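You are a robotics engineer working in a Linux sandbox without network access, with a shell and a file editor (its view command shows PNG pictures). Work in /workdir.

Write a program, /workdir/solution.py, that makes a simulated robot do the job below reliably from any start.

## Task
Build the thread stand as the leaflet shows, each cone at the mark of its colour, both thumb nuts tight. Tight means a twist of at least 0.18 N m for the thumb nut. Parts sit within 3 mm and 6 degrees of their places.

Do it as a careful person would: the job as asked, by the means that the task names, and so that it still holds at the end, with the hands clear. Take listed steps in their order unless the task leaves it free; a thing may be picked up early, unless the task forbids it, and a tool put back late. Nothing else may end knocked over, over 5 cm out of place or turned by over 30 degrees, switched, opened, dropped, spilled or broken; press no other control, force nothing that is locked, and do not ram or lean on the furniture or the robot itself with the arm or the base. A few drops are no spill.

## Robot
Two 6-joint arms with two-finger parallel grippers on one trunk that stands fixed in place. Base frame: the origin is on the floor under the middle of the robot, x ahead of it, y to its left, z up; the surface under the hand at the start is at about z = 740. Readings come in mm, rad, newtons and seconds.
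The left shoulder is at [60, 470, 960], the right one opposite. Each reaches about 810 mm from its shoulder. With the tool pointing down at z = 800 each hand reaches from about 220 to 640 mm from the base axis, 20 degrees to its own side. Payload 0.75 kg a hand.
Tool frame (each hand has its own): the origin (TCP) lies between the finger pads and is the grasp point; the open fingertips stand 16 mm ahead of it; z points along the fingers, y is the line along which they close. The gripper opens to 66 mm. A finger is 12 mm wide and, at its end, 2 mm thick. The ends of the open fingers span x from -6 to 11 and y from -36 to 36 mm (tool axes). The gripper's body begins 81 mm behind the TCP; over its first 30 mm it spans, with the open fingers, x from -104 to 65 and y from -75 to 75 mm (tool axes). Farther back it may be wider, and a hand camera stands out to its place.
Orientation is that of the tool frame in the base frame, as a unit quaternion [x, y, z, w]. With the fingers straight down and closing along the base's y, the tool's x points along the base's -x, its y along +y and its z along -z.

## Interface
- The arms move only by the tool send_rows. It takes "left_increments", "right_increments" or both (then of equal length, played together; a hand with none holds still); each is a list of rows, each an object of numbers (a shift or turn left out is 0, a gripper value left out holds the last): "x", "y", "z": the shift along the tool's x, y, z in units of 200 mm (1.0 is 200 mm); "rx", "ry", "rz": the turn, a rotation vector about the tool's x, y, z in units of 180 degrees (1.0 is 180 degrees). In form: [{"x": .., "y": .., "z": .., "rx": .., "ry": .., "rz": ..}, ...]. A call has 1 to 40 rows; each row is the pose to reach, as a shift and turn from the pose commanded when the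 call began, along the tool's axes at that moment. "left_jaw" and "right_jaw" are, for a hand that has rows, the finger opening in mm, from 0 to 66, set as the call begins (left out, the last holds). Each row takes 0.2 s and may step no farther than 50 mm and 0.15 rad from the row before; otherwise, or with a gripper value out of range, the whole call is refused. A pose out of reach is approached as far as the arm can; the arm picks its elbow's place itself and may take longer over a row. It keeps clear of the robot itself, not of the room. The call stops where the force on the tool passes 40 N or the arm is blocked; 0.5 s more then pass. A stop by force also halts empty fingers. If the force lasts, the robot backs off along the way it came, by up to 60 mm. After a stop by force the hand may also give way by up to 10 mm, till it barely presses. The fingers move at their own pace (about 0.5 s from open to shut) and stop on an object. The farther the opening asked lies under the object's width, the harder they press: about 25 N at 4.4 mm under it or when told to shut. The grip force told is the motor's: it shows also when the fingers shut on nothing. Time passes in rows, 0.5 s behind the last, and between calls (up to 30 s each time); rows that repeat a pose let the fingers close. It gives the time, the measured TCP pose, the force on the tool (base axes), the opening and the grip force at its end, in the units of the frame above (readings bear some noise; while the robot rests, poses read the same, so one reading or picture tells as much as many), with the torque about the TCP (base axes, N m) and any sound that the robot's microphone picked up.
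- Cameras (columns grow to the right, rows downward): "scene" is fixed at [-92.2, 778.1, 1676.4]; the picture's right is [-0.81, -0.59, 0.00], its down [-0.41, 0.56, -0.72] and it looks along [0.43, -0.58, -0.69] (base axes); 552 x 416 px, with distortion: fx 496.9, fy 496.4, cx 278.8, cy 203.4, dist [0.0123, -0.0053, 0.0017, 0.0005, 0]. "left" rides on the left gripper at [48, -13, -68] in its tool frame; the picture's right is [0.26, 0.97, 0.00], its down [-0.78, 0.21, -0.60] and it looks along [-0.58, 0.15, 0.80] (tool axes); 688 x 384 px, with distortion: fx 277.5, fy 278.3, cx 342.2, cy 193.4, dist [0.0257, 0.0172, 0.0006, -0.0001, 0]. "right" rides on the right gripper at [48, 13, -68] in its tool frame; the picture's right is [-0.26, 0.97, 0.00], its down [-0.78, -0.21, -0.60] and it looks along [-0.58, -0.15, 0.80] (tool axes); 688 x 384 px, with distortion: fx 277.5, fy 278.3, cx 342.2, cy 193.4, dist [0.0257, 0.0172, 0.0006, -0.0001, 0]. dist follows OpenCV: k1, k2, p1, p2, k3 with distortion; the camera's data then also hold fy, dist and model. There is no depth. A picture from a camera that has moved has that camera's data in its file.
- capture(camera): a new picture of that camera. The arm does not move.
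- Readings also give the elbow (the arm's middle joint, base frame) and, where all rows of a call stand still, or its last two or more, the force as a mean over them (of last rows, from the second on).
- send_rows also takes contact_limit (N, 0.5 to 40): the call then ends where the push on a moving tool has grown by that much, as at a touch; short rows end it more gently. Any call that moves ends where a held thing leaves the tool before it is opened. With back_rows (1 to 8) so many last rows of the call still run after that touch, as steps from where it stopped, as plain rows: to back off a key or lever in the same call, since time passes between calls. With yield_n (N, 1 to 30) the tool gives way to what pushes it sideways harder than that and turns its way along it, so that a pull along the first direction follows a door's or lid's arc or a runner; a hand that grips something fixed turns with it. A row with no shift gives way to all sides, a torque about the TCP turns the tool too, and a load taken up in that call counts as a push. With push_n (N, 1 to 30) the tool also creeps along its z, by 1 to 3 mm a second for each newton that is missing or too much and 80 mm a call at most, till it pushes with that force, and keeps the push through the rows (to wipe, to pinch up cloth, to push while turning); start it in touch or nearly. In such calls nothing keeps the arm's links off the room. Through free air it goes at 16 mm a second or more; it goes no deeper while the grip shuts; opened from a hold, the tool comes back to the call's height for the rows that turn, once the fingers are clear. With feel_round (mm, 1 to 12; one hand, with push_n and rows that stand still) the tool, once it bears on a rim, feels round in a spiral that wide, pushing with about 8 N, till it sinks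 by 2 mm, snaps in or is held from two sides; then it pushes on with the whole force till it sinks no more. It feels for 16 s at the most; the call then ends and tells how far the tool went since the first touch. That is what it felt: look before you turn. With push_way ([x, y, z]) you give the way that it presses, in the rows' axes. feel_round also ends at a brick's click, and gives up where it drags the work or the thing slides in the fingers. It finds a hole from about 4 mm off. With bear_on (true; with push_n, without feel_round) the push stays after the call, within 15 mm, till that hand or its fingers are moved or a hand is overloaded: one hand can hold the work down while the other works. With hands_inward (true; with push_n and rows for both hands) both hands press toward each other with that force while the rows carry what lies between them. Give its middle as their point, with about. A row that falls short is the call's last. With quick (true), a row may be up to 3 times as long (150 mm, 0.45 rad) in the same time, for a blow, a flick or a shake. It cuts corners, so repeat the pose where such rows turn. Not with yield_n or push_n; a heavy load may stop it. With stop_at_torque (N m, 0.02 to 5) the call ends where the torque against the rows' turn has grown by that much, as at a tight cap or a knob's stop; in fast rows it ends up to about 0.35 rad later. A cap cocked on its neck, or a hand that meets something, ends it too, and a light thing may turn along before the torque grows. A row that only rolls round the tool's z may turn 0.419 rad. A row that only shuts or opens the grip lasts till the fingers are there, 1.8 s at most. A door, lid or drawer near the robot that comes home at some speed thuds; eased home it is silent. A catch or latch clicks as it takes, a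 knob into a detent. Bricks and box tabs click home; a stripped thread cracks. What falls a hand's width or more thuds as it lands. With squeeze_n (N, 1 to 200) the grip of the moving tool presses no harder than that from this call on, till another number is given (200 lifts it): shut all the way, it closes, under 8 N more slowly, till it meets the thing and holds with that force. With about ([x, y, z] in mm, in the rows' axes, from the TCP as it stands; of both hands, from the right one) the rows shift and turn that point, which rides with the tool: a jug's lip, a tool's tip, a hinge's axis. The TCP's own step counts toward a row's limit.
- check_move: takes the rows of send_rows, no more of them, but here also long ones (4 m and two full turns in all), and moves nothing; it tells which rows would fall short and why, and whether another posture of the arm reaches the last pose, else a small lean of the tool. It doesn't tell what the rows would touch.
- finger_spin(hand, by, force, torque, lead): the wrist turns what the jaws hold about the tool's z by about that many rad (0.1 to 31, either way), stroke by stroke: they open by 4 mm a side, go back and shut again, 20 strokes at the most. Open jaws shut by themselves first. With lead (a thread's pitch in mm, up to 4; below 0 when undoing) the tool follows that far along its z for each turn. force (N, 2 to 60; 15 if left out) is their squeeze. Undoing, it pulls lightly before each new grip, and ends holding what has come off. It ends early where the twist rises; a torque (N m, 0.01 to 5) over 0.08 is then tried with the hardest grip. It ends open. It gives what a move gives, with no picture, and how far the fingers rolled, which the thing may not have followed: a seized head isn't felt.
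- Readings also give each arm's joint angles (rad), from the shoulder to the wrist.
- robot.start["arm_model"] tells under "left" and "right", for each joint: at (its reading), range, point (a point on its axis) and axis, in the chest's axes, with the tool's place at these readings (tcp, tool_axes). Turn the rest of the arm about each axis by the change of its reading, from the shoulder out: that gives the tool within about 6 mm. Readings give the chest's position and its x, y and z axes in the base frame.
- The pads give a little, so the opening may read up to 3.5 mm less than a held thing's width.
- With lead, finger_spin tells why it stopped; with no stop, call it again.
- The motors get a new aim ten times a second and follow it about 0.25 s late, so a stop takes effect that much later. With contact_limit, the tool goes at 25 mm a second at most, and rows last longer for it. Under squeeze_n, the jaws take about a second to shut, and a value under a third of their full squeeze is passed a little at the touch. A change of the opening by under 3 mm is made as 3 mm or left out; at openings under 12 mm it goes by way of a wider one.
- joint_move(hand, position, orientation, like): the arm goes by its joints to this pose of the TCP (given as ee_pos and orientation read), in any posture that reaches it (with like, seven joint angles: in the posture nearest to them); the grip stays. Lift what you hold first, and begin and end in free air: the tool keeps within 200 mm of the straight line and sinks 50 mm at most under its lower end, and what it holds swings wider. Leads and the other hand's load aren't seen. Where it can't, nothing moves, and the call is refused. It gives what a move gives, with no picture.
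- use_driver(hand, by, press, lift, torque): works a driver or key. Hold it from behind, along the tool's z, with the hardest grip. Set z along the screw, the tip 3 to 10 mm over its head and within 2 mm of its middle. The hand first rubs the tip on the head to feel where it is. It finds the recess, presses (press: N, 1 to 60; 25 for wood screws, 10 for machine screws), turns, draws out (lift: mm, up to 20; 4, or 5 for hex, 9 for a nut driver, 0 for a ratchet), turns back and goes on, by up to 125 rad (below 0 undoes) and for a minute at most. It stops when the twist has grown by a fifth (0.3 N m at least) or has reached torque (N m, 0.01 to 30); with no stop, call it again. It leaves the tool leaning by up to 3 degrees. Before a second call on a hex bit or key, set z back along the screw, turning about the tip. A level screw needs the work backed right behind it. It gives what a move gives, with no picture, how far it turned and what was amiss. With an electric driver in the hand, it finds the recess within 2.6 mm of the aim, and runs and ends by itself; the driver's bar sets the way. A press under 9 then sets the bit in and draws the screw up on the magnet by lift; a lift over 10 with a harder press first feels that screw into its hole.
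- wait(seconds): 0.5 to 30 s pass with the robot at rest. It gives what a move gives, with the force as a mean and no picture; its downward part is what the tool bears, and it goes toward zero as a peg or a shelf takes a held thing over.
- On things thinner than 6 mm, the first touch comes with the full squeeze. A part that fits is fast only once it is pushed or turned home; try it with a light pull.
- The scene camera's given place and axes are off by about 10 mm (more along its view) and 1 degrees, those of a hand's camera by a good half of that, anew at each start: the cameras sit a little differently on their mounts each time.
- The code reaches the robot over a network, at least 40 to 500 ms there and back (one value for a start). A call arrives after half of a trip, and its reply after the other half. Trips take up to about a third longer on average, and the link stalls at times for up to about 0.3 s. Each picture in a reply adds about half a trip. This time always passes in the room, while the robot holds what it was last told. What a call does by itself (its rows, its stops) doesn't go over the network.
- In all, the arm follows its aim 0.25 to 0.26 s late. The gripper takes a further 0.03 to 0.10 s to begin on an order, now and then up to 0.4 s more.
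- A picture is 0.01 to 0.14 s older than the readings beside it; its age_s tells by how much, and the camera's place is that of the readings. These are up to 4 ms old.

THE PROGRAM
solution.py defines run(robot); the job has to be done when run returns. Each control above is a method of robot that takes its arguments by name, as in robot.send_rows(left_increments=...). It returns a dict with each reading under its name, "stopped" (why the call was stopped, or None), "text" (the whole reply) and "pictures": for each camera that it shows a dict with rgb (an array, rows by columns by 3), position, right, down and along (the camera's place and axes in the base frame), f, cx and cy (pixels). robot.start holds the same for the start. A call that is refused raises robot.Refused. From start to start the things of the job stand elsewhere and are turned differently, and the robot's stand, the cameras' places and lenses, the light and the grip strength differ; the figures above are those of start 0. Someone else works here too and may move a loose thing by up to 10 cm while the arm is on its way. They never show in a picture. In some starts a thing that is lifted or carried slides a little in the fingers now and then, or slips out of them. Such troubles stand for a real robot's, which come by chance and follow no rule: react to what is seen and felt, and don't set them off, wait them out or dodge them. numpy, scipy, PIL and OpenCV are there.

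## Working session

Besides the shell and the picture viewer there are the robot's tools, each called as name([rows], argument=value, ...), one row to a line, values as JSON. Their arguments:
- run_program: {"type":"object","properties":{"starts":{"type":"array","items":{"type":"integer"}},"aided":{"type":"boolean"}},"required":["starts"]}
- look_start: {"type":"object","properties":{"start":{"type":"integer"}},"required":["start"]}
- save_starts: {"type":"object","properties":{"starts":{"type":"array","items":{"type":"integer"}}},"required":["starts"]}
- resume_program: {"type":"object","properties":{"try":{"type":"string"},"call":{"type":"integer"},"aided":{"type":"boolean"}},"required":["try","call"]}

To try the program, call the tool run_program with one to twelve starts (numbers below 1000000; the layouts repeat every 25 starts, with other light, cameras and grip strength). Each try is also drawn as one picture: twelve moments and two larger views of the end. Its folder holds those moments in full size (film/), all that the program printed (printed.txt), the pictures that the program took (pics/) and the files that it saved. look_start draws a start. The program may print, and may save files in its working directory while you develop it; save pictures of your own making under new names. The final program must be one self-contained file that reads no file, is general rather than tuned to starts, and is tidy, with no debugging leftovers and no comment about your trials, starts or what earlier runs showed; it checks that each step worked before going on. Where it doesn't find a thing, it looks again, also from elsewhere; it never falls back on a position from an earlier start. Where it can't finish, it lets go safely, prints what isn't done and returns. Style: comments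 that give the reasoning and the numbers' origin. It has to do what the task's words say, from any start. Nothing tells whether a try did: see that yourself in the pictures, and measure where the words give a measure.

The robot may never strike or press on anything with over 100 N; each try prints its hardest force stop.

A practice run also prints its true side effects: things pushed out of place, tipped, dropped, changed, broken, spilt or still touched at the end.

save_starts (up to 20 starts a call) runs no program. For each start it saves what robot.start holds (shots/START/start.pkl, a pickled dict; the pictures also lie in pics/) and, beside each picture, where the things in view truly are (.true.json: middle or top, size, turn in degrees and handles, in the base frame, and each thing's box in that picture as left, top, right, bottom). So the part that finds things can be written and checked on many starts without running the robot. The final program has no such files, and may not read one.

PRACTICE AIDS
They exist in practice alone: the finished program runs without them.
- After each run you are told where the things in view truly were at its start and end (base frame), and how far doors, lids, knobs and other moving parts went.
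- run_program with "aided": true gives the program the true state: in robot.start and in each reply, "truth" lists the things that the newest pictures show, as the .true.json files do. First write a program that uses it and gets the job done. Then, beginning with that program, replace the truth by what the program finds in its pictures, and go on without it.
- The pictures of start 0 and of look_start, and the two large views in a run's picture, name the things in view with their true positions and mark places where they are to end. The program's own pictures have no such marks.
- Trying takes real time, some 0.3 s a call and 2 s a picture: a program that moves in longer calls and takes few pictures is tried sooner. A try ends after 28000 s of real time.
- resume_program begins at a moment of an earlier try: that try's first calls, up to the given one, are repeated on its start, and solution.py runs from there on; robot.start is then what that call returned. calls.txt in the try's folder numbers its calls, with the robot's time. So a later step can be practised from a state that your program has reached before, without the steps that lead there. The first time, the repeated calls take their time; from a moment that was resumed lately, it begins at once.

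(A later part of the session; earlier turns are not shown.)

```bash
cd /workdir; cat src/f_world.py
```

```text
# ----------------------------------------------------------------------------
# The parts, and keeping track of them with the hands' cameras.
# ----------------------------------------------------------------------------

class Kind:
    """What the parts of one kind share.  turns: how many turns about z leave it the same.
    patch: the colour, height and half sizes (or radius) by which it is found.  lies: the
    tilts (degrees, from its shape) at which it can come to rest on the bench after a fall."""

    def __init__(self, name, count, shape, turns, patch=(None,), lies=()):
        self.name, self.count, self.shape, self.patch, self.lies = name, count, shape, patch, lies
        self.turns = standing(0, 0, 0, np.arange(turns) * 2 * np.pi / turns)
        self.round = turns == ROUND
        self.corners = shape.corners()
        points = np.vstack([self.corners] + [edge[0] for edge in shape.parts])
        self.outline = points[np.unique(np.round(points / 16), axis=0, return_index=True)[1]]
        self.radius, self.low, self.high = np.hypot(points[:, 0], points[:, 1]).max(), points.min(0), points.max(0)
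        self.middle, self.size = (self.low + self.high) / 2, np.linalg.norm(self.high - self.low)
        points = self.low + (self.high - self.low) * qmc.Halton(3, scramble=False).random(1500)
        self.body = points[shape.distance(points) < 0][:70]

    def level(self, shift):
        """The covariance of such a part that stands level and may be this far off."""
        return spread(shift, 0.05, 0.03, 0 if self.round else shift / max(self.radius, 30) / DEG)

    def askew(self, shift):
        """The covariance of such a part that lies anyhow, if its ends may be this far off."""
        x, y, z = np.maximum(self.high - self.middle, 20)
        deviations = shift / np.array([1, 1, 1, max(y, z), max(x, z), np.inf if self.round else max(x, y)])
        carry = adjoint(pose(self.middle))
        return carry @ np.diag(deviations ** 2) @ carry.T

    def slip(self, pinch):
        """The covariance of how such a part may slip in fingers that pinch it at this pose.  It
        slides and swings between the pads; only a round one can also tip across them."""
        across = 2.5 if self.round else 0.6
        deviations = np.array([3.0, 0.5, 3.0, across * DEG, 6.0 * DEG, across * DEG])
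        return adjoint(pinch) @ np.diag(deviations ** 2) @ adjoint(pinch).T

    def lowest(self, T):
        return apply(T, self.corners)[..., 2].min(-1)

    def lying(self, x, y, yaw, tilt):
        """Poses in which such a part touches the bench with this tilt, its middle over x, y."""
        T = standing(x, y, 0, yaw) @ pose(R=turn(1, tilt)) @ pose(-self.middle)
        return raised(T, TABLE_Z - self.lowest(T))

    def restings(self, x, y):
        """All the poses in which such a part may come to rest with its middle over x, y."""
        yaws = np.arange(ROUND) * 2 * np.pi / ROUND
        return np.vstack([self.lying(x, y, yaws if tilt % 180 else yaws[:ROUND // len(self.turns)], tilt * DEG)
                          for tilt in self.lies])

    def apart(self, A, B):
        """How far two poses differ at the worst corner, but for turns that leave the part the same."""
        return np.linalg.norm(apply(A @ self.turns, self.corners) - apply(B, self.corners), axis=-1).max(1).min()


ROUND = 24      # a round part is tried in steps of 15 degrees
FOOT = Kind("foot", 1, foot_shape(), 1, ("white", PLATE_TOP, 58, 205))
CONE = Kind("cone", 3, cone_shape(), ROUND, ("green", 8, 42), (0, 99, 45))
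RACK = Kind("post rack", 1, rack_shape(), 2, ("dark", 12, 52, 22))
POST = Kind("post", 2, post_shape(), 4, ("white",), (0, 90))
BAR = Kind("bar", 1, bar_shape(), 2, ("white", REST_TOP + BAR_TOP, 12, 202), (0,))
RESTS = Kind("bar rest", 1, rests_shape(), 2)
DISH = Kind("dish", 3, dish_shape(), ROUND, ("white", 7, 53), (0,))
HOLDER = Kind("holder", 3, holder_shape(), ROUND, ("dark", 15, 14), (0, 98, 180))
NUT = Kind("thumb nut", 2, nut_shape(), ROUND, ("dark", 12, 13.5), (0, 90, 180, 46))
LEAFLET = Kind("leaflet", 1, leaflet_shape(), 1)
SURROUNDINGS, TRUNK = surroundings_shape(), trunk_shape()

# Parts are searched for on the whole bench between its front edge and the wall.
CELL = 3.0
BENCH_X, BENCH_Y = np.meshgrid(np.arange(215, 830, CELL), np.arange(-430, 650, CELL), indexing="ij")
# A part in view has 0.6 to 1 of its edges found, clutter about 0.2, and a nut taken for a holder 0.5.
UNSEEN, SEEN, SURE = 0.27, 0.42, 0.62
FINGER_NOISE = np.diag([1.2, 0.6, 1.8, 0.016, 0.016, 0.016]) ** 2      # their rounded edges are vague
POST_PLAY = spread(0.5, 0.2, 0.7, 1.5)                                  # in a slot or socket
LIFT, RACK_LIFT = 25.0, 40.0
# Slides (mm) and swings (degrees) in the fingers are tried in steps that one fit can bridge.
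SLIDES, SWINGS = range(-12, 25, 6), (-12, 0, 12)
# The colour marks on the foot's front: the middle line of each, and their height.
MARKS, MARK_HEIGHT = [polyline([(-58, y - 14, 9.3), (-58, y + 14, 9.3)], 8) for y in SPINDLES], 8.0
# Points all over the work place, from the leaflet's lower edge.
WORK_PLACE = np.array(list(itertools.product(np.arange(BENCH_FRONT + 25, 100, 35), np.arange(-420, 480, 35), [12])))


class Part(Frame):
    def __init__(self, belief, kind):
        super().__init__(belief, None, np.eye(4), spread())
        self.kind, self.lost, self.place = kind, True, None
        self.strayed = False        # whether it has ever left its place unseen
        self.slack = spread()       # how it may move unnoticed where it now is
        self.lift = 0.0             # how far it has to go straight up to be free
        self.colours = []           # views of its coloured spots: number, size in the picture, colour

    def rest(self, parent, local, covariance, slack, lift):
        if self.place:
            self.place.part, self.place.done, self.place = None, False, None
        self.put(parent, local, covariance)
        self.slack, self.lift, self.lost = slack, lift, False

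    def stand(self, T, covariance):
        self.rest(None, T, covariance, self.kind.level(3.0), LIFT)

    def held_at(self, local):
        """Takes the part to have this pose in the fingers of the arm that it rides on."""
        self.local, self.slack = local, self.kind.slip(inverse(local) @ pose(self.parent.pinch))

    @property
    def fallen(self):
        return tilt_of(self.pose) > 25 * DEG

    def colour(self, spot=0):
        """The median of the three largest views of a spot; None if it has not been seen."""
        views = sorted((view for view in self.colours if view[0] == spot), key=lambda view: view[1])[-3:]
        return np.median([view[2] for view in views], 0) if views else None


class Shot:
    """A picture of one hand's camera, with the state of the arms at that time."""

    def __init__(self, arm, q, view):
        self.arm, self.q, self.gap, self.view = arm, q, arm.gap, view
        self.other_arm = arm.other.spheres(arm.other.q, arm.other.gap)
        self.fits, self.missed = {}, []

    def mask_fingers(self):
        covered, g = np.zeros_like(self.view.clear), self.gap / 2
        corners = np.array([(-1.8, g, 16), (8.1, g, 16), (8.1, g + 1.9, 16), (15.6, g + 19, -23),
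                            (16.6, g + 60, -24), (-32, g + 90, -60), (-32, g + 8, -66), (-1.8, g, 16)])
        for way in (1, -1):
            uv = self.view.pixels(apply(inverse(self.arm.camera.local), polyline(corners * (1, way, 1), 12)))
            cv2.fillPoly(covered, [np.clip(uv, -3000, 3000).round().astype(np.int32)], 1)
        self.view.clear = 1 - cv2.dilate(covered, np.ones((9, 9), np.uint8))

    @property
    def camera(self):
        return self.arm.tool(self.q) @ self.arm.camera.local

    def expect(self, frame):
        """A frame's pose as the camera has it, its twist for each error of the filter,
        and the covariances of that twist: by the readings' noise alone, and in all."""
        tool = self.arm.locate(self.q)
        (camera, own), (T, J) = self.arm.camera.locate(tool), tool if frame is self.arm else frame.locate()
        T = inverse(camera) @ T
        H = J - adjoint(inverse(T)) @ own
        carry = adjoint(inverse(self.arm.camera.local @ T))
        noise = FINGER_NOISE if frame is self.arm else carry @ READING_NOISE @ carry.T * (not frame.rides_on(self.arm))
        return T, H, noise, H @ frame.belief.covariance @ H.T + noise

    def absorb(self, frame, fit):
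        T, H, noise, _ = self.expect(frame)
        frame.belief.update(H, fit.information, fit.pull_from(T), noise)
        self.fits[frame] = fit

    def hidden(self, points, parts):
        """Whether these parts or the other arm hide points given in the camera's frame."""
        camera = self.camera
        centres, radii = apply(inverse(camera), self.other_arm[0]), self.other_arm[1]
        ahead = unit(points) @ centres.T
        along = np.clip(ahead, 0, np.linalg.norm(points, axis=1)[:, None])
        hidden = ((centres * centres).sum(1) - along * (2 * ahead - along) < radii ** 2).any(1)
        for part in parts:
            back = inverse(part.pose) @ camera
            hidden |= part.kind.shape.hides(back[:3, 3], apply(back, points), 0.8)
        return hidden

    def plain(self, points, parts):
        """Whether these points of the room are in plain view."""
        points = apply(inverse(self.camera), points)
        return (points[:, 2] > 30) & self.view.shows(self.view.pixels(points)) & ~self.hidden(points, parts)

    def would_show(self, part, others):
        """Whether a part would be plain to see: near, and hardly hidden by others, whose outlines are not exact."""
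        points = apply(part.pose, part.kind.body)
        points = points[self.plain(points, []) & (np.linalg.norm(points - self.camera[:3, 3], axis=1) < 400)]
        return len(points) > 12 and self.plain(points, others).mean() > 0.7

    def measure(self, kind, T, covariance, parts):
        """Fits a kind of part near T (camera frame), where these parts don't hide it."""
        fit = self.view.fit(kind.shape, T, covariance, lambda points: self.hidden(points, parts))
        return fit if fit and fit.amount >= 5 else None

    def likeness(self, colour, parts):
        """For each pixel: how much it has this colour, judged against the wooden top (so whatever
        the light), and whether it can tell, being clear of the fingers and these parts."""
        rgb = self.view.rgb + 2
        red, green, blue = rgb[::4, ::4].reshape(-1, 3).T
        wooden = (abs(blue / red - 0.53) < 0.19) & (abs(green / red - 0.77) < 0.15) & (red > 60)
        wood = np.median(np.c_[red, green, blue][wooden], 0) if wooden.sum() > 50 else (180, 145, 100)
        red, green, blue = np.moveaxis(rgb / wood, -1, 0)
        light = np.maximum(red, green)
        # In grain and shadow the wood keeps its blue at 0.76 to 1.1 of its red, and its light over 0.42.
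        vivid = np.maximum(green - 1.5 * red, 0.76 - blue / red) / 0.1
        score = {"white": np.minimum((blue - 1.2) / 0.3, (red - 0.8) / 0.2), "green": (green - 1.5 * red) / 0.2,
                 "dark": (0.58 - light) / 0.2, "vivid": vivid, "deep": np.maximum(vivid, (0.5 - light) / 0.1),
                 "strange": np.max([blue / red - 1.1, 0.76 - blue / red, 0.42 - light], 0) / 0.1}[colour]
        clear = self.view.without(self.hidden(1500 * self.view.rays(), parts))
        return (np.dstack([np.clip(score, 0, 1), np.ones_like(score)]) * clear).astype(np.float32)


class Tally:
    """The likenesses of several shots, to be looked up at points of the room."""

    def __init__(self, likenesses):
        self.layers = [(inverse(shot.camera), shot.view, image) for shot, image in likenesses.items()]

    def at(self, points):
        """How many of the shots show the colour at each point, and how many can tell."""
        total = 0
        for back, view, image in self.layers:
            seen = apply(back, points)
            total = total + sample(image, np.where(seen[..., 2:] > 30, view.pixels(seen), -9), cv2.BORDER_CONSTANT)
        return np.moveaxis(total, -1, 0)


def bench_plane(level):
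    return np.dstack([BENCH_X, BENCH_Y, np.full_like(BENCH_X, TABLE_Z + level)])


def peaks(rating, bench, least, apart):
    """The cells of the bench's grid with the highest ratings, one by one, leaving out the neighbours' places."""
    points = apply(inverse(bench), bench_plane(10).reshape(-1, 3))
    rating = rating * ((SURROUNDINGS.distance(points) > 0) & (points[:, 0] > BENCH_FRONT)).reshape(rating.shape)
    while rating.max() > least:
        cell = np.unravel_index(rating.argmax(), rating.shape)
        yield cell
        rating[np.hypot(BENCH_X - BENCH_X[cell], BENCH_Y - BENCH_Y[cell]) < apart] = 0


def patches(shots, kind, parts, bench, count):
    """The likeliest poses of a kind on the bench, by its colour patch in these shots.
    Each shot is laid on the plane of the patch, where all views of it coincide."""
    colour, level, *size = kind.patch
    total, views = Tally({shot: shot.likeness(colour, parts) for shot in shots}).at(bench_plane(level))
    maps = total / np.maximum(views, 1), np.minimum(views, 1)
    half = int((np.linalg.norm(size) + 20) / CELL)
    offsets = np.dstack(np.mgrid[-half:half + 1, -half:half + 1]) * CELL
    yaws = DEG * (np.zeros(1) if kind.round else np.arange(-90, 90, 8) if kind is RACK else np.arange(-42, 43, 1.5))
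    ratings = np.zeros((len(yaws), *BENCH_X.shape), np.float32)
    for rating, yaw in zip(ratings, yaws):
        x, y = np.moveaxis(np.abs(offsets @ turn(2, yaw)[:2, :2]), -1, 0)
        beyond = np.hypot(x, y) - size[0] if kind.round else np.maximum(x - size[0], y - size[1])
        for sign, mask in ((1, beyond < 0), (-1, (beyond > 6) & (beyond < 18))):      # the patch, a band round it
            kernel = (mask / mask.sum()).astype(np.float32)
            amount, shown = (cv2.filter2D(m, -1, kernel, borderType=cv2.BORDER_CONSTANT) for m in maps)
            rating += sign * amount / np.maximum(shown, 0.4)
    cells = itertools.islice(peaks(ratings.max(0), bench, 0.3, 1.8 * min(size)), count)
    return [standing(BENCH_X[cell], BENCH_Y[cell], TABLE_Z + REST_TOP * (kind is BAR), yaws[ratings.argmax(0)[cell]])
            for cell in cells]


class World:
    """Both arms and all parts.  A part is lost until a picture has shown it."""

    def __init__(self, robot):
        self.belief = Belief()
        self.left, self.right = self.arms = [Arm(robot, side, self.belief) for side in ("left", "right")]
        self.left.other, self.right.other = self.right, self.left
        self.parts = [Part(self.belief, kind) for kind in (FOOT, CONE, RACK, POST, BAR, RESTS, DISH, HOLDER, NUT, LEAFLET)
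                      for _ in range(kind.count)]
        self.foot, self.rack, self.bar, self.rests, self.leaflet = (
            self.of(kind)[0] for kind in (FOOT, RACK, BAR, RESTS, LEAFLET))
        self.leaflet.stand(standing(650, 105, TABLE_Z), spread(60, yaw=1.5))    # at the back of the work place
        self.probe = Frame(self.belief, None, np.eye(4), spread())      # stands in for a part being tried
        self.open_view = {}                                             # each camera's view past open fingers
        self.odds = np.ones(len(WORK_PLACE))                            # of finding a lost part at each point
        self.trail = []                                                 # the last shots since a part was lost

    def of(self, kind):
        return [part for part in self.parts if part.kind is kind]

    def lost(self):
        return [part for part in self.parts if part.lost]

    def known(self, but=()):
        return [part for part in self.parts if not any(part.rides_on(other) for other in [*self.lost(), *but])]

    def shoot(self, arm, fingers=False):
        shot = Shot(arm, arm.q, View(arm.robot.capture(camera=arm.side)["pictures"][arm.side]))
        if fingers:         # they tell how the camera sits on the hand
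            T, _, _, covariance = shot.expect(arm)
            fit = shot.view.fit(fingers_shape(shot.gap), T, covariance)
            if fit and fit.support > 0.55:
                shot.absorb(arm, fit)
        shot.mask_fingers()
        self.open_view.setdefault(arm, shot.view)
        return shot

    def match(self, shot, part):
        """Whether the shot shows the part about where it is believed; None if it can't tell."""
        others = [other for other in self.known() if other is not part]
        T, _, _, tight = shot.expect(part)
        fit = shot.measure(part.kind, T, tight + part.slack / 25, others)
        if part.parent in self.arms and not (fit and fit.support > 0.9):
            fit = self.catch_up(shot, part, fit, others)
            T, _, _, tight = shot.expect(part)
        elif fit and fit.support < SURE:
            wide = shot.measure(part.kind, T, tight + part.slack, others)
            fit = wide if wide and wide.support > fit.support + 0.08 else fit
        if fit is None or fit.support < SEEN:
            return False if fit and fit.support < UNSEEN and fit.amount > 9 else None
        if fit.evidence(T, tight + part.slack) > fit.evidence(T, tight) + 2:       # it has moved
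            part.loosen(part.slack)
        shot.absorb(part, fit)
        self.note_colours(shot, part, others)
        return True

    def catch_up(self, shot, part, fit, others, rounds=2):
        """A load may have slid or swung in the fingers by more than one fit can follow.  It is tried
        from several such poses and taken to one that explains clearly more edges, if any: the
        farther off, the more.  Gives the best fit."""
        (T, _, _, tight), pinch, start = shot.expect(part), part.parent.pinch, part.local
        down, least, best = unit(-part.parent.pose[2, :3] * (1, 0, 1)), max(fit.merit if fit else 0, 0) + 0.8, None
        for slide, swing in itertools.product(SLIDES, SWINGS):
            local = pose(pinch, turn(1, swing * DEG)) @ pose(slide * down - pinch) @ start
            trial = shot.measure(part.kind, T @ inverse(start) @ local, tight + part.slack, others)
            if trial and trial.support > SURE:
                way = untwist(inverse(T) @ trial.pose)
                merit = trial.merit - 0.1 * np.sqrt(way @ np.linalg.solve(part.slack, way))
                if merit > least:
                    fit, least, best = trial, merit, local
        if best is None:
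            return fit
        part.held_at(best)
        part.loosen(part.slack)
        return self.catch_up(shot, part, fit, others, rounds - 1) if rounds > 1 else fit

    def note_colours(self, shot, part, others):
        """Notes the colour of a cone's thread, or of each mark on the foot's front."""
        T = shot.expect(part)[0]
        eye = inverse(T)[:3, 3]
        if part.kind is FOOT:
            spots, across = MARKS, MARK_HEIGHT * UP
        elif part.kind is CONE:
            out = unit(eye * (1, 1, 0))
            spots, across = [23.4 * out + polyline([55 * UP, 115 * UP], 8)], 20 * np.cross(UP, out)
        else:
            return
        for number, spot in enumerate(spots):
            uv = shot.view.pixels(apply(T, spot))
            sides = np.array([uv[-1] - uv[0], shot.view.pixels(apply(T, spot[4] + across)) - uv[4]])
            size = abs(np.linalg.det(sides)) / np.linalg.norm(sides, axis=1).max()      # its narrow side, in px
            clear = shot.plain(apply(part.pose, spot), others) & ~part.kind.shape.hides(eye, spot, -0.4)
            if size > 6.5 and clear.sum() > 5:      # narrower, it takes on the colours beside it
                part.colours.append((number, size, np.median(shot.view.colours(uv[clear]), 0) * shot.view.gain))

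    def confirm(self, shots, kind, T, covariance):
        """How well the shots bear out a part near T, with the best shot and its fit."""
        self.probe.put(None, T, covariance)
        others, fits = [part for part in self.known() if kind is not FOOT or part is not self.foot], []
        for shot in shots:
            seen, _, _, wide = shot.expect(self.probe)
            fits.append((shot, shot.measure(kind, seen, wide, others)))
        fits = [(shot, fit) for shot, fit in fits if fit]
        if not fits:
            return 0, None, None
        support = np.average([fit.support for _, fit in fits], weights=[fit.amount for _, fit in fits])
        return support, *max(fits, key=lambda pair: (pair[1].support - UNSEEN) * pair[1].amount)

    def anchor(self, shots):
        """An arm's first pictures may be centimetres off.  The foot, found by its colour in
        the shot that shows it best, ties that arm to the other."""
        trials = [(*self.confirm([shot], FOOT, T, FOOT.level(5)), T)
                  for shot in shots for T in patches([shot], FOOT, [], self.leaflet.pose, 1)]
        trials = [trial for trial in trials if trial[0] > SURE and trial[2].amount > 25]
        if not trials:
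            raise Trouble(f"the {shots[0].arm.side} camera does not show the foot")
        _, shot, fit, T = max(trials, key=lambda trial: trial[2].merit)
        if self.foot.lost:
            self.foot.stand(T, FOOT.level(40))
        shot.absorb(self.foot, fit)

    def chart(self, shots):
        """Finds the parts in shots of both arms, and with them where each arm truly is."""
        for shot in shots:
            shot.mask_fingers()     # anew, now that the cameras' mounts are known better
        for arm in self.arms:
            self.anchor([shot for shot in shots if shot.arm is arm])
        for shot in shots:
            self.match(shot, self.foot)
            self.match(shot, self.leaflet)
        self.find(shots)
        self.refilter(shots)
        for arm in self.arms:
            fits = [shot.fits[self.foot] for shot in shots if shot.arm is arm and self.foot in shot.fits]
            if sum(fit.merit > 2.5 for fit in fits) < 2:
                raise Trouble(f"the {arm.side} camera's pictures of the foot do not agree")

    def find(self, shots):
        """Searches the shots for lost parts that stand as at the start, the large ones
        first: they hide the rest.  One that may have fallen is left to a closer search."""
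        for kinds in ([FOOT], [CONE], [RACK], [POST], [BAR], [DISH], [HOLDER, NUT]):
            lost = [part for part in self.lost()
                    if part.kind in kinds and (part.kind in (FOOT, RACK, POST) or not part.strayed)]
            if not lost or kinds == [POST] and self.rack.lost:
                continue
            if kinds == [POST]:
                poses, covariance = [self.rack.pose @ pose((x, 0, RACK_FLOOR)) for x in RACK_SLOTS], 3 * POST_PLAY
            else:
                poses = patches(shots, kinds[0], self.known(), self.leaflet.pose, len(lost) + 2)
                covariance = kinds[0].level(5)
            trials = [max(((*self.confirm(shots, kind, T, covariance), kind, T) for kind in kinds),
                          key=lambda trial: trial[0]) for T in poses]
            trials = [trial for trial in trials if trial[0] > (SURE if NUT in kinds else SEEN)]
            for _, best, fit, kind, T in sorted(trials, key=lambda trial: (UNSEEN - trial[0]) * trial[2].amount ** 0.5):
                part = next((part for part in lost if part.lost and part.kind is kind), None)
                rivals = [other for other in self.known() if other.kind in kinds]
                if part and all(np.linalg.norm((other.pose - T)[:3, 3]) > 1.5 * kind.radius for other in rivals):
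                    self.restore(part, T)
                    best.absorb(part, fit)
                    for shot in shots:
                        if shot is not best:
                            self.match(shot, part)
        for shot in shots if self.lost() else []:
            points = apply(self.leaflet.pose, WORK_PLACE)
            near = np.linalg.norm(points - shot.camera[:3, 3], axis=1) < 450
            self.odds[near & shot.plain(points, self.known())] *= 0.3

    def lose(self, part):
        """A part that has gone is most likely within 10 cm of where it was."""
        part.stand(part.pose, spread())
        part.lost, part.strayed, part.colours, self.trail = True, True, part.colours * (part is self.foot), []
        away = np.linalg.norm((apply(self.leaflet.pose, WORK_PLACE) - part.pose[:3, 3])[:, :2], axis=1)
        self.odds = np.maximum(self.odds, 1 + 30 * np.exp(-(away / 110) ** 2))

    def restore(self, part, T):
        part.stand(T, part.kind.level(20))
        if part.kind is POST:
            part.rest(self.rack, inverse(self.rack.pose) @ T, POST_PLAY, POST_PLAY, RACK_LIFT)
        if part.kind is BAR:
            self.rests.stand(raised(T, -REST_TOP), spread())

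    def refilter(self, shots):
        """The first updates were made about poses that were far off.  This forgets what
        they taught, starts from where they led, and takes in all the shots anew."""
        for shot in shots:
            for part in self.known([self.rests]):
                self.match(shot, part)
        self.belief.forget()
        for shot in shots:
            for frame, fit in list(shot.fits.items()):
                shot.absorb(frame, fit)

    def look(self, arm):
        """Takes a picture and refines all that it shows.  A loose part that has gone from its
        place is lost.  While one is, it may be what hides another, unless that is far larger."""
        shot = self.shoot(arm)
        parts = sorted(self.known([self.rests]), key=lambda part: not part.rides_on(arm))
        shot.missed = [part for part in parts if self.match(shot, part) is False]
        cover = max((part.kind.size for part in self.lost()), default=0)
        for part in shot.missed:
            if (part.parent in (None, self.rack) and part is not self.leaflet and part in self.known()
                    and part.kind.size > 2 * cover and shot.would_show(part, self.known([part]))):
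                self.lose(part)
        self.find([shot])
        self.trail = self.trail[-5:] + [shot] if self.lost() else []
        return shot
```

```bash
cd /workdir; cat src/e_arm.py src/g_trace.py; grep -n "wrap(" src/*.py tools/devlib.py | grep -v _wrap
```

```text
# ----------------------------------------------------------------------------
# One arm: where its tool truly is, and how to get it to a pose.
# ----------------------------------------------------------------------------

class Trouble(Exception):
    """A step did not work; the job may try it again."""


# The true tool follows the readings to 0.3 mm once the shoulder's place, the
# joints' zeros and the camera's mount are known.  Their spreads follow the task's
# figures: some millimetres and 2 to 6 degrees, and a good half of 10 mm and 1 degree.
SHOULDER_SPREAD = spread(6, 3, 0.4)
ZERO_SPREAD = np.diag([0.015, 0.010, 0.012, 0.035, 0.035, 0.030]) ** 2
MOUNT_SPREAD = spread(3.5, 6.5, 0.6, 0.8)
READING_NOISE = spread(0.2, 0.2, 0.06, 0.06)

# A joint rests off its command by its sag, give or take its friction (rad).  Both grow with
# the lever at which the arm's weight acts on it (mm); the figures are fitted to free moves.
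SAG = np.array([0, 6.8, 3.5, 15, 15, 0]) * 1e-5
FRICTION = np.array([3, 10, 6, 4, 4, 4]) * 1e-3
LOAD_FRICTION = np.array([0, 2.8, 0, 0, 0, 0]) * 1e-5

FULL_GAP, FOREARM_RADIUS = 66.0, 35.0
HELD_UP = 15.0  # a free move ends within 8 mm of its goal
TAP = 9.0       # the arm gives by about 2 N a mm, so a tap that meets a rim presses with under 20 N


class Arm(Frame):
    """The tool's frame.  Its six errors in the filter are the joints' zeros."""

    def __init__(self, robot, side, belief):
        self.robot, self.side = robot, side
        self.shoulder = pose(np.add(robot.start["chest position"], robot.start["arm_model"][side]["point"][1]))
        super().__init__(belief, Frame(belief, None, self.shoulder, SHOULDER_SPREAD), None, ZERO_SPREAD)
        self.zeros, self.other = np.zeros(6), None
        self.read(robot.start)
        picture = robot.start["pictures"][side]
        axes = Rotation.from_matrix(np.array([picture[axis] for axis in ("right", "down", "along")]).T)
        mount = inverse(self.shoulder @ forward(self.q)) @ pose(picture["position"], axes.as_matrix())
        self.camera = Frame(belief, self, mount, MOUNT_SPREAD)
        self.aim, self.aim_known = self.q, False    # the commanded joint angles
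        self.sag, self.friction = 0, FRICTION       # what this arm's own moves make of those figures
        self.pressed = False                        # whether the last move may have ended against something
        self.bumped = False                         # whether it has met something where all should be free
        self.load, self.held_gap = None, 0.0        # the part in the fingers, and their gap on it
        self.pinch = np.zeros(3)                    # where between the pads it is held
        self.opening, self.way_out = FULL_GAP, None     # after a setback: how far to open, where to take the TCP

    def correct(self, step):
        self.zeros = self.zeros + step

    def locate(self, q=None):
        q = (self.q if q is None else q) + self.zeros
        shoulder, J = self.parent.locate()
        J = adjoint(inverse(forward(q))) @ J
        J[:, self.block] += jacobian(q)
        return shoulder @ forward(q), J

    @property
    def pose(self):
        return self.tool(self.q)

    def tool(self, q):
        """The true tool poses at these joint readings."""
        return self.parent.pose @ forward(q + self.zeros)

    def joints(self, T):
        """The joint readings at which the tool truly is at these poses."""
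        return joints_for(inverse(self.parent.pose) @ T) - self.zeros

    def spheres(self, q, gap, loaded=False):
        """Centres (..., n, 3) and radii of the spheres that fill the arm, and its load too."""
        elbow, wrist, tool = link_poses(q + self.zeros)
        hand = hand_spheres(gap)
        if loaded and self.load:
            hand = np.vstack([hand, np.insert(apply(self.load.local, self.load.kind.outline), 3, 2.0, 1)])
        links = np.moveaxis(polyline([elbow / 2, elbow, (elbow + wrist) / 2, wrist], 4), 0, -2)
        centres = np.concatenate([apply(tool, hand[:, :3]), links], -2)
        radii = polyline(np.c_[[45, 55, FOREARM_RADIUS, FOREARM_RADIUS]], 4)[:, 0]
        return apply(self.parent.pose, centres), np.r_[hand[:, 3], radii]

    def read(self, reply):
        reading = {key[len(self.side) + 1:]: value for key, value in reply.items() if key.startswith(self.side)}
        T = pose(reading["ee_pos"], Rotation.from_quat(reading["orientation"]).as_matrix())
        self.q = joints_for(inverse(self.shoulder) @ T)
        self.gap, self.grip_force = reading["finger_gap"], reading["gripper_force"]
        self.force, self.torque = np.array(reading["wrist_force"]), np.array(reading["wrist_torque"])

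    def order(self, control, **arguments):
        """Calls one of the robot's controls.  The other arm is read too: it creeps while it waits."""
        self.aim_known = False      # unless the call runs to its end
        reply = control(**arguments)
        self.read(reply)
        self.other.read(reply)
        if reply["stopped"] or "out of reach" in reply["text"]:
            raise Trouble(f"the {self.side} arm fell short: {reply['stopped'] or 'out of reach'}")
        self.aim_known = True

    def lags(self, q):
        """How far the joints rest off their commands at q: after turning forward, and back."""
        elbow, wrist, tool = link_poses(q + 1e-4 * np.eye(7, 6, -1))
        height = 0.35 * elbow[:, 2] + 0.45 * wrist[:, 2] + 0.2 * tool[:, 2, 3]      # of the centre of mass
        lever = (height[0] - height[1:]) / 1e-4
        return self.sag + SAG * lever + np.outer((-1, 1), self.friction + LOAD_FRICTION * np.abs(lever))

    def find_aim(self):
        """Rows count from the commanded pose, which a reading does not tell.  At the
        start and after a stop, a joint move to about the present pose fixes it."""
        if not self.aim_known:
            self.aim = np.clip(self.q - self.lags(self.q).mean(0), JOINT_LOW, JOINT_HIGH)
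            T = self.shoulder @ forward(self.aim)
            self.order(self.robot.joint_move, hand=self.side, position=T[:3, 3].tolist(),
                       orientation=Rotation.from_matrix(T[:3, :3]).as_quat().tolist())

    def send(self, aims, **options):
        """Commands these joint angles row by row."""
        rows = []
        for before, after in zip([self.aim, *aims], aims):     # a row may take 50 mm and 0.15 rad
            step = untwist(inverse(forward(before)) @ forward(after))
            count = int(max(np.linalg.norm(step[:3]) / 46, np.linalg.norm(step[3:]) / 0.14)) + 1
            rows += list(np.linspace(before, after, count + 1)[1:])
        while rows:
            back = inverse(forward(self.aim))
            steps = np.array([untwist(back @ forward(q)) for q in rows[:40]])
            count = max(1, np.logical_and.accumulate(np.linalg.norm(steps[:, 3:], axis=1) < 2.8).sum())
            steps = steps[:count] / np.repeat([200, np.pi], 3)
            options[self.side + "_increments"] = [dict(zip(("x", "y", "z", "rx", "ry", "rz"), step))
                                                  for step in steps.tolist()]
            self.order(self.robot.send_rows, **options)
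            self.aim, rows = rows[count - 1], rows[count:]

    def dropped(self):
        """Shut fingers close further when their load is gone."""
        return self.load is not None and self.gap < self.held_gap - 4

    def follow(self, path, free=True, hold=0):
        """Moves the joints along a path, one row a point.  Each joint's command leads
        it by its friction.  A move that may touch something teaches nothing of that."""
        self.find_aim()
        last, run, aims = self.q, np.zeros(6), []
        low, high = self.lags(last)
        lag = np.clip(last - self.aim, low, high)
        strain, beyond = lag - (low + high) / 2, (last - self.aim - lag) * (not self.pressed)
        for q in path:
            low, high = self.lags(q)
            strain = np.clip(strain - 12 * (q - last), (low - high) / 2, (high - low) / 2)     # it turns round at once
            beyond = beyond * np.exp(-np.abs(q - last) / 0.03)
            run = np.clip(run + q - last, -0.025, 0.025)
            aims.append(np.clip(q - (low + high) / 2 - strain - beyond, JOINT_LOW - 0.05, JOINT_HIGH))
            last = q
        self.loosen(np.eye(6) * 3e-7 * np.abs(last - self.q).max())     # what the calibration leaves out
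        self.pressed = True
        self.send(aims + aims[-1:] * hold)
        if self.dropped():
            raise Trouble(f"the {self.load.kind.name} slipped out of the fingers")
        if free and (self.pose - self.tool(last))[2, 3] > HELD_UP:
            self.bumped = True
            if self.way_out is None:
                self.way_out = raised(self.pose, 50)[:3, 3]
            raise Trouble(f"the {self.side} hand has come down on something")
        if free:
            self.pressed = False
            surprise = np.clip(self.q - self.aim - np.where(run > 0, low, high), -0.012, 0.012) * (np.abs(run) > 0.02)
            self.sag = self.sag + 0.15 * surprise
            self.friction = np.maximum(self.friction - 0.15 * surprise * np.sign(run), 0)

    def line(self, goal, step):
        """Joint angles along the straight way to a pose, step mm apart at most."""
        start = self.pose
        way = untwist(inverse(start) @ goal)
        count = int(max(np.linalg.norm(way[:3]), 200 * np.linalg.norm(way[3:])) / step) + 1
        path = self.joints(np.array([start @ twist(way * k / count) for k in range(1, count + 1)]))
        if not in_range(path, -0.03).all() or np.abs(np.diff([self.q, *path], axis=0)).max() > 1:
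            raise Trouble(f"the {self.side} arm cannot go straight to {goal[:3, 3].round()}")
        return path

    def glide(self, goal, step=8.0, **options):
        self.follow(self.line(goal, step), **options)

    def miss(self, goal, point):
        """How far a point of the tool is from its place at the goal, in the room's axes."""
        return apply(self.pose, point) - apply(goal, point)

    def settle(self, goal, point):
        """Goes to a pose, and again while friction keeps a point of the tool too far from it.
        Each try misses by chance, so the 1.8 mm asked of the first grow to what a grip can bear."""
        for within in np.linspace(1.8, 4.5, 7):
            self.glide(goal, 4, hold=1)
            if np.linalg.norm(self.miss(goal, point)) < within:
                return
        raise Trouble(f"the {self.side} hand does not get to {goal[:3, 3].round()}")

    def tap(self, goal, point, within):
        """Brings a point of the tool down through its place at the goal, from TAP mm above to TAP mm
        below if nothing stops it.  Gives how far beside that place it passed.  Elbow and wrist move
        in jerks of 1 to 3 mm, so they are trimmed by trial first; then only the shoulder turns."""
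        q = self.joints(goal)
        levers = (apply(self.tool(q + 1e-4 * np.eye(6)), [point])[:, 0] - apply(self.tool(q), point)) / 1e-4
        down = np.eye(6)[1] / -levers[1, 2]         # the joints' turn that lowers the point by 1 mm,
        sink = down @ levers                        # and the way that it goes then
        self.glide(self.tool(q - TAP * down), 4, hold=1)
        for tries in itertools.count():
            miss = self.miss(goal, point)
            beside = (miss + miss[2] * sink)[:2]
            if np.linalg.norm(beside) < within * (1 + tries / 8) and miss[2] > 2 or tries == 8:
                break
            joints, step = [0, 1, 2 if tries % 2 else 4], np.zeros(6)
            step[joints] = np.linalg.solve(levers[joints].T, -miss - TAP * sink)
            step[1] *= abs(step[1] / down[1]) > 4   # the height of hovering hardly matters
            self.follow([self.q + step], hold=1)
        self.follow(self.q + np.outer(np.linspace(0, miss[2] + TAP, 8)[1:], down), free=False)
        return beside

    def set_jaw(self, gap):
        """Opens the fingers, or shuts them (0), and waits for them."""
        self.find_aim()
        self.opening = gap or self.opening
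        self.send([self.aim] * 2, **{self.side + "_jaw": float(gap)})
# ----------------------------------------------------------------------------
# Finding a part that has fallen, however it lies.
# ----------------------------------------------------------------------------

LIKELY, CERTAIN = 0.25, 0.55        # how well its trace is filled; how many of its edges are found


def filled(tally, points):
    """1 where all shots show something strange, 0 where none can tell, and below 0 once a third show wood."""
    strange, views = tally.at(points)
    return (3 * strange - 2 * views) / np.maximum(views, 2)


class Tracer(World):
    """What is neither wood nor a known part leaves a trace in the shots.  A lost part is first
    laid into the space that all traces share, then fitted to the edges of each shot in turn."""

    def __init__(self, robot):
        super().__init__(robot)
        self.random = np.random.default_rng(0)

    def trace_in(self, shot, kind):
        """Like Shot.likeness.  On bare wood all that is strange counts.  Against the grey mat and the white
        parts only a deep colour does, or white against the mat; before the bench only a vivid colour."""
        camera = inverse(self.leaflet.pose) @ shot.camera
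        eye, rays = camera[:3, 3], shot.view.rays() @ camera[:3, :3].T
        ground = eye + rays * (eye[2] - 1) / np.maximum(-rays[:, 2:], 0.01)
        before = ground[:, 0] < BENCH_FRONT + 6
        foreign, known = before | SURROUNDINGS.hides(eye, ground, 0), self.known()
        own = (shot.likeness("white", known) if kind.patch[0] == "white" else
               shot.likeness("deep", [part for part in known if part.kind.patch[0] != "white"]))
        trace = np.maximum(shot.likeness("strange", known) * shot.view.without(foreign | (ground[:, 1] < MAT_EDGE)),
                           own[..., :1] * shot.view.without(foreign))
        return np.maximum(trace, shot.likeness("vivid", known)[..., :1] * shot.view.without(~before) * (kind is CONE))

    def lay_in(self, tally, kind, x, y):
        """The poses near x, y that fill the trace best, with their scores.  Each way
        in which the part may lie is improved on its own, by random nudges."""
        T = kind.restings(x, y)
        sizes = np.r_[(kind.high - kind.middle) + 12, 0.5, 0.5, 0.5]
        for generation in range(24):
            shape = (len(T), 30)
            nudges = (sizes * self.random.standard_normal((*shape, 6)) * (self.random.random((*shape, 6)) < 0.4)
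                      * 0.03 ** self.random.random((*shape, 1)))
            nudges[:, 0] = 0
            pivots = self.random.choice(kind.body, shape)
            turns = Rotation.from_rotvec(nudges[..., 3:].reshape(-1, 3)).as_matrix().reshape(*shape, 3, 3)
            trials = T[:, None] @ pose(pivots + nudges[..., :3], turns) @ pose(-pivots)
            heights = kind.lowest(trials) - TABLE_Z     # it most likely touches the bench
            aloft = np.maximum(heights, -20 * (kind is CONE)) * (np.arange(shape[1]) % 2 == 0)
            trials = raised(trials, aloft - heights)
            scores = filled(tally, apply(trials, kind.body)).mean(-1) - np.abs(aloft) / 300
            order = np.argsort(-scores.max(1))[:max(12, len(T) - 3 * (generation > 3))]
            T, scores = trials[order, scores[order].argmax(1)], scores[order].max(1)
        distinct = []
        for score, candidate in zip(scores, T):
            if score > max(LIKELY, scores[0] - 0.25) and all(kind.apart(candidate, other) > 12 for _, other in distinct):
                distinct.append((score, candidate))
        return distinct

    def bear_out(self, kind, T):
        """Fits a kind near T to the shots, the nearest first.  Gives the share of its edges
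        that they all find for one pose (0 unless three show it from different sides), and that pose."""
        trial, noise, others = Frame(Belief(), None, T, kind.askew(4)), kind.askew(0.6), self.known()
        rays = {shot: apply(T, kind.middle) - shot.camera[:3, 3] for shot in self.trail}
        shots = sorted(rays, key=lambda shot: np.linalg.norm(rays[shot]))
        for shot in shots:
            seen = inverse(shot.camera) @ trial.local
            fit = shot.measure(kind, seen, trial.belief.covariance + noise, others)
            if fit and fit.support > SEEN:
                trial.belief.update(np.eye(6), fit.information, fit.pull_from(seen), noise)
        fits = {shot: shot.measure(kind, inverse(shot.camera) @ trial.local, noise, others) for shot in shots}
        sides = unit(np.array([rays[shot] for shot in shots if fits[shot] and fits[shot].support > SEEN]).reshape(-1, 3))
        if len(sides) < 3 or cdist(sides, sides).max() < 0.5:
            return 0, T
        supports, amounts = zip(*((fit.support, fit.amount) for fit in fits.values() if fit))
        return np.average(supports, weights=amounts), trial.local

    def trace(self):
        """Searches the last shots for the lost parts.  Gives the points of what needs more looks, the likeliest first."""
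        hints = []
        for part in self.lost() if self.trail else []:
            kind = part.kind
            if not kind.lies:
                continue
            tally = Tally({shot: self.trace_in(shot, kind) for shot in self.trail})
            rating = np.max([cv2.GaussianBlur(filled(tally, bench_plane(level)).clip(0, 1), (0, 0), min(kind.high[:2]) / 2.5 / CELL)
                             for level in (6, 18, 32)], 0)
            cells = itertools.islice(peaks(rating, self.leaflet.pose, LIKELY, 1.5 * kind.high.max()), 3)
            laid = sorted((pair for cell in cells for pair in self.lay_in(tally, kind, BENCH_X[cell], BENCH_Y[cell])),
                          key=lambda pair: -pair[0])
            poses = [T for _, T in laid[:10]]
            if poses and kind in (HOLDER, NUT):     # so stout that a trace hardly tells how they lie
                poses += list(kind.restings(*apply(poses[0], kind.middle)[:2]))
            support, T = max((self.bear_out(kind, T) for T in poses if len(self.trail) > 2),
                             key=lambda pair: pair[0], default=(0, None))
            if support > CERTAIN:
                self.recover(part, T)
            else:
                hints += [(score, apply(T, kind.body)) for score, T in laid]
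        return [points for _, points in sorted(hints, key=lambda hint: -hint[0])]

    def recover(self, part, T):
        """Takes a lost part to be near T: level on the bench if it looks so, else askew."""
        kind, (x, y, _) = part.kind, apply(T, part.kind.middle)
        if kind.round:      # so that one of its turns has the fingers' closing line level
            T = standing(*T[:3, 3], np.arctan2(T[1, 2], T[0, 2])) @ pose(R=turn(1, tilt_of(T)))
        level = kind.lying(x, y, yaw_of(T), 0.0)
        if kind.apart(T, level) < 3.5:
            part.stand(level, kind.level(3))
        else:
            part.rest(None, T, kind.askew(2), kind.askew(3), LIFT)
        if kind is POST and tilt_of(T) < 25 * DEG:      # it may stand in the rack or a socket
            part.lift = RACK_LIFT
        for shot in self.trail:
            self.match(shot, part)
src/a_geometry.py:33:def wrap(angle, period=2 * np.pi):
```

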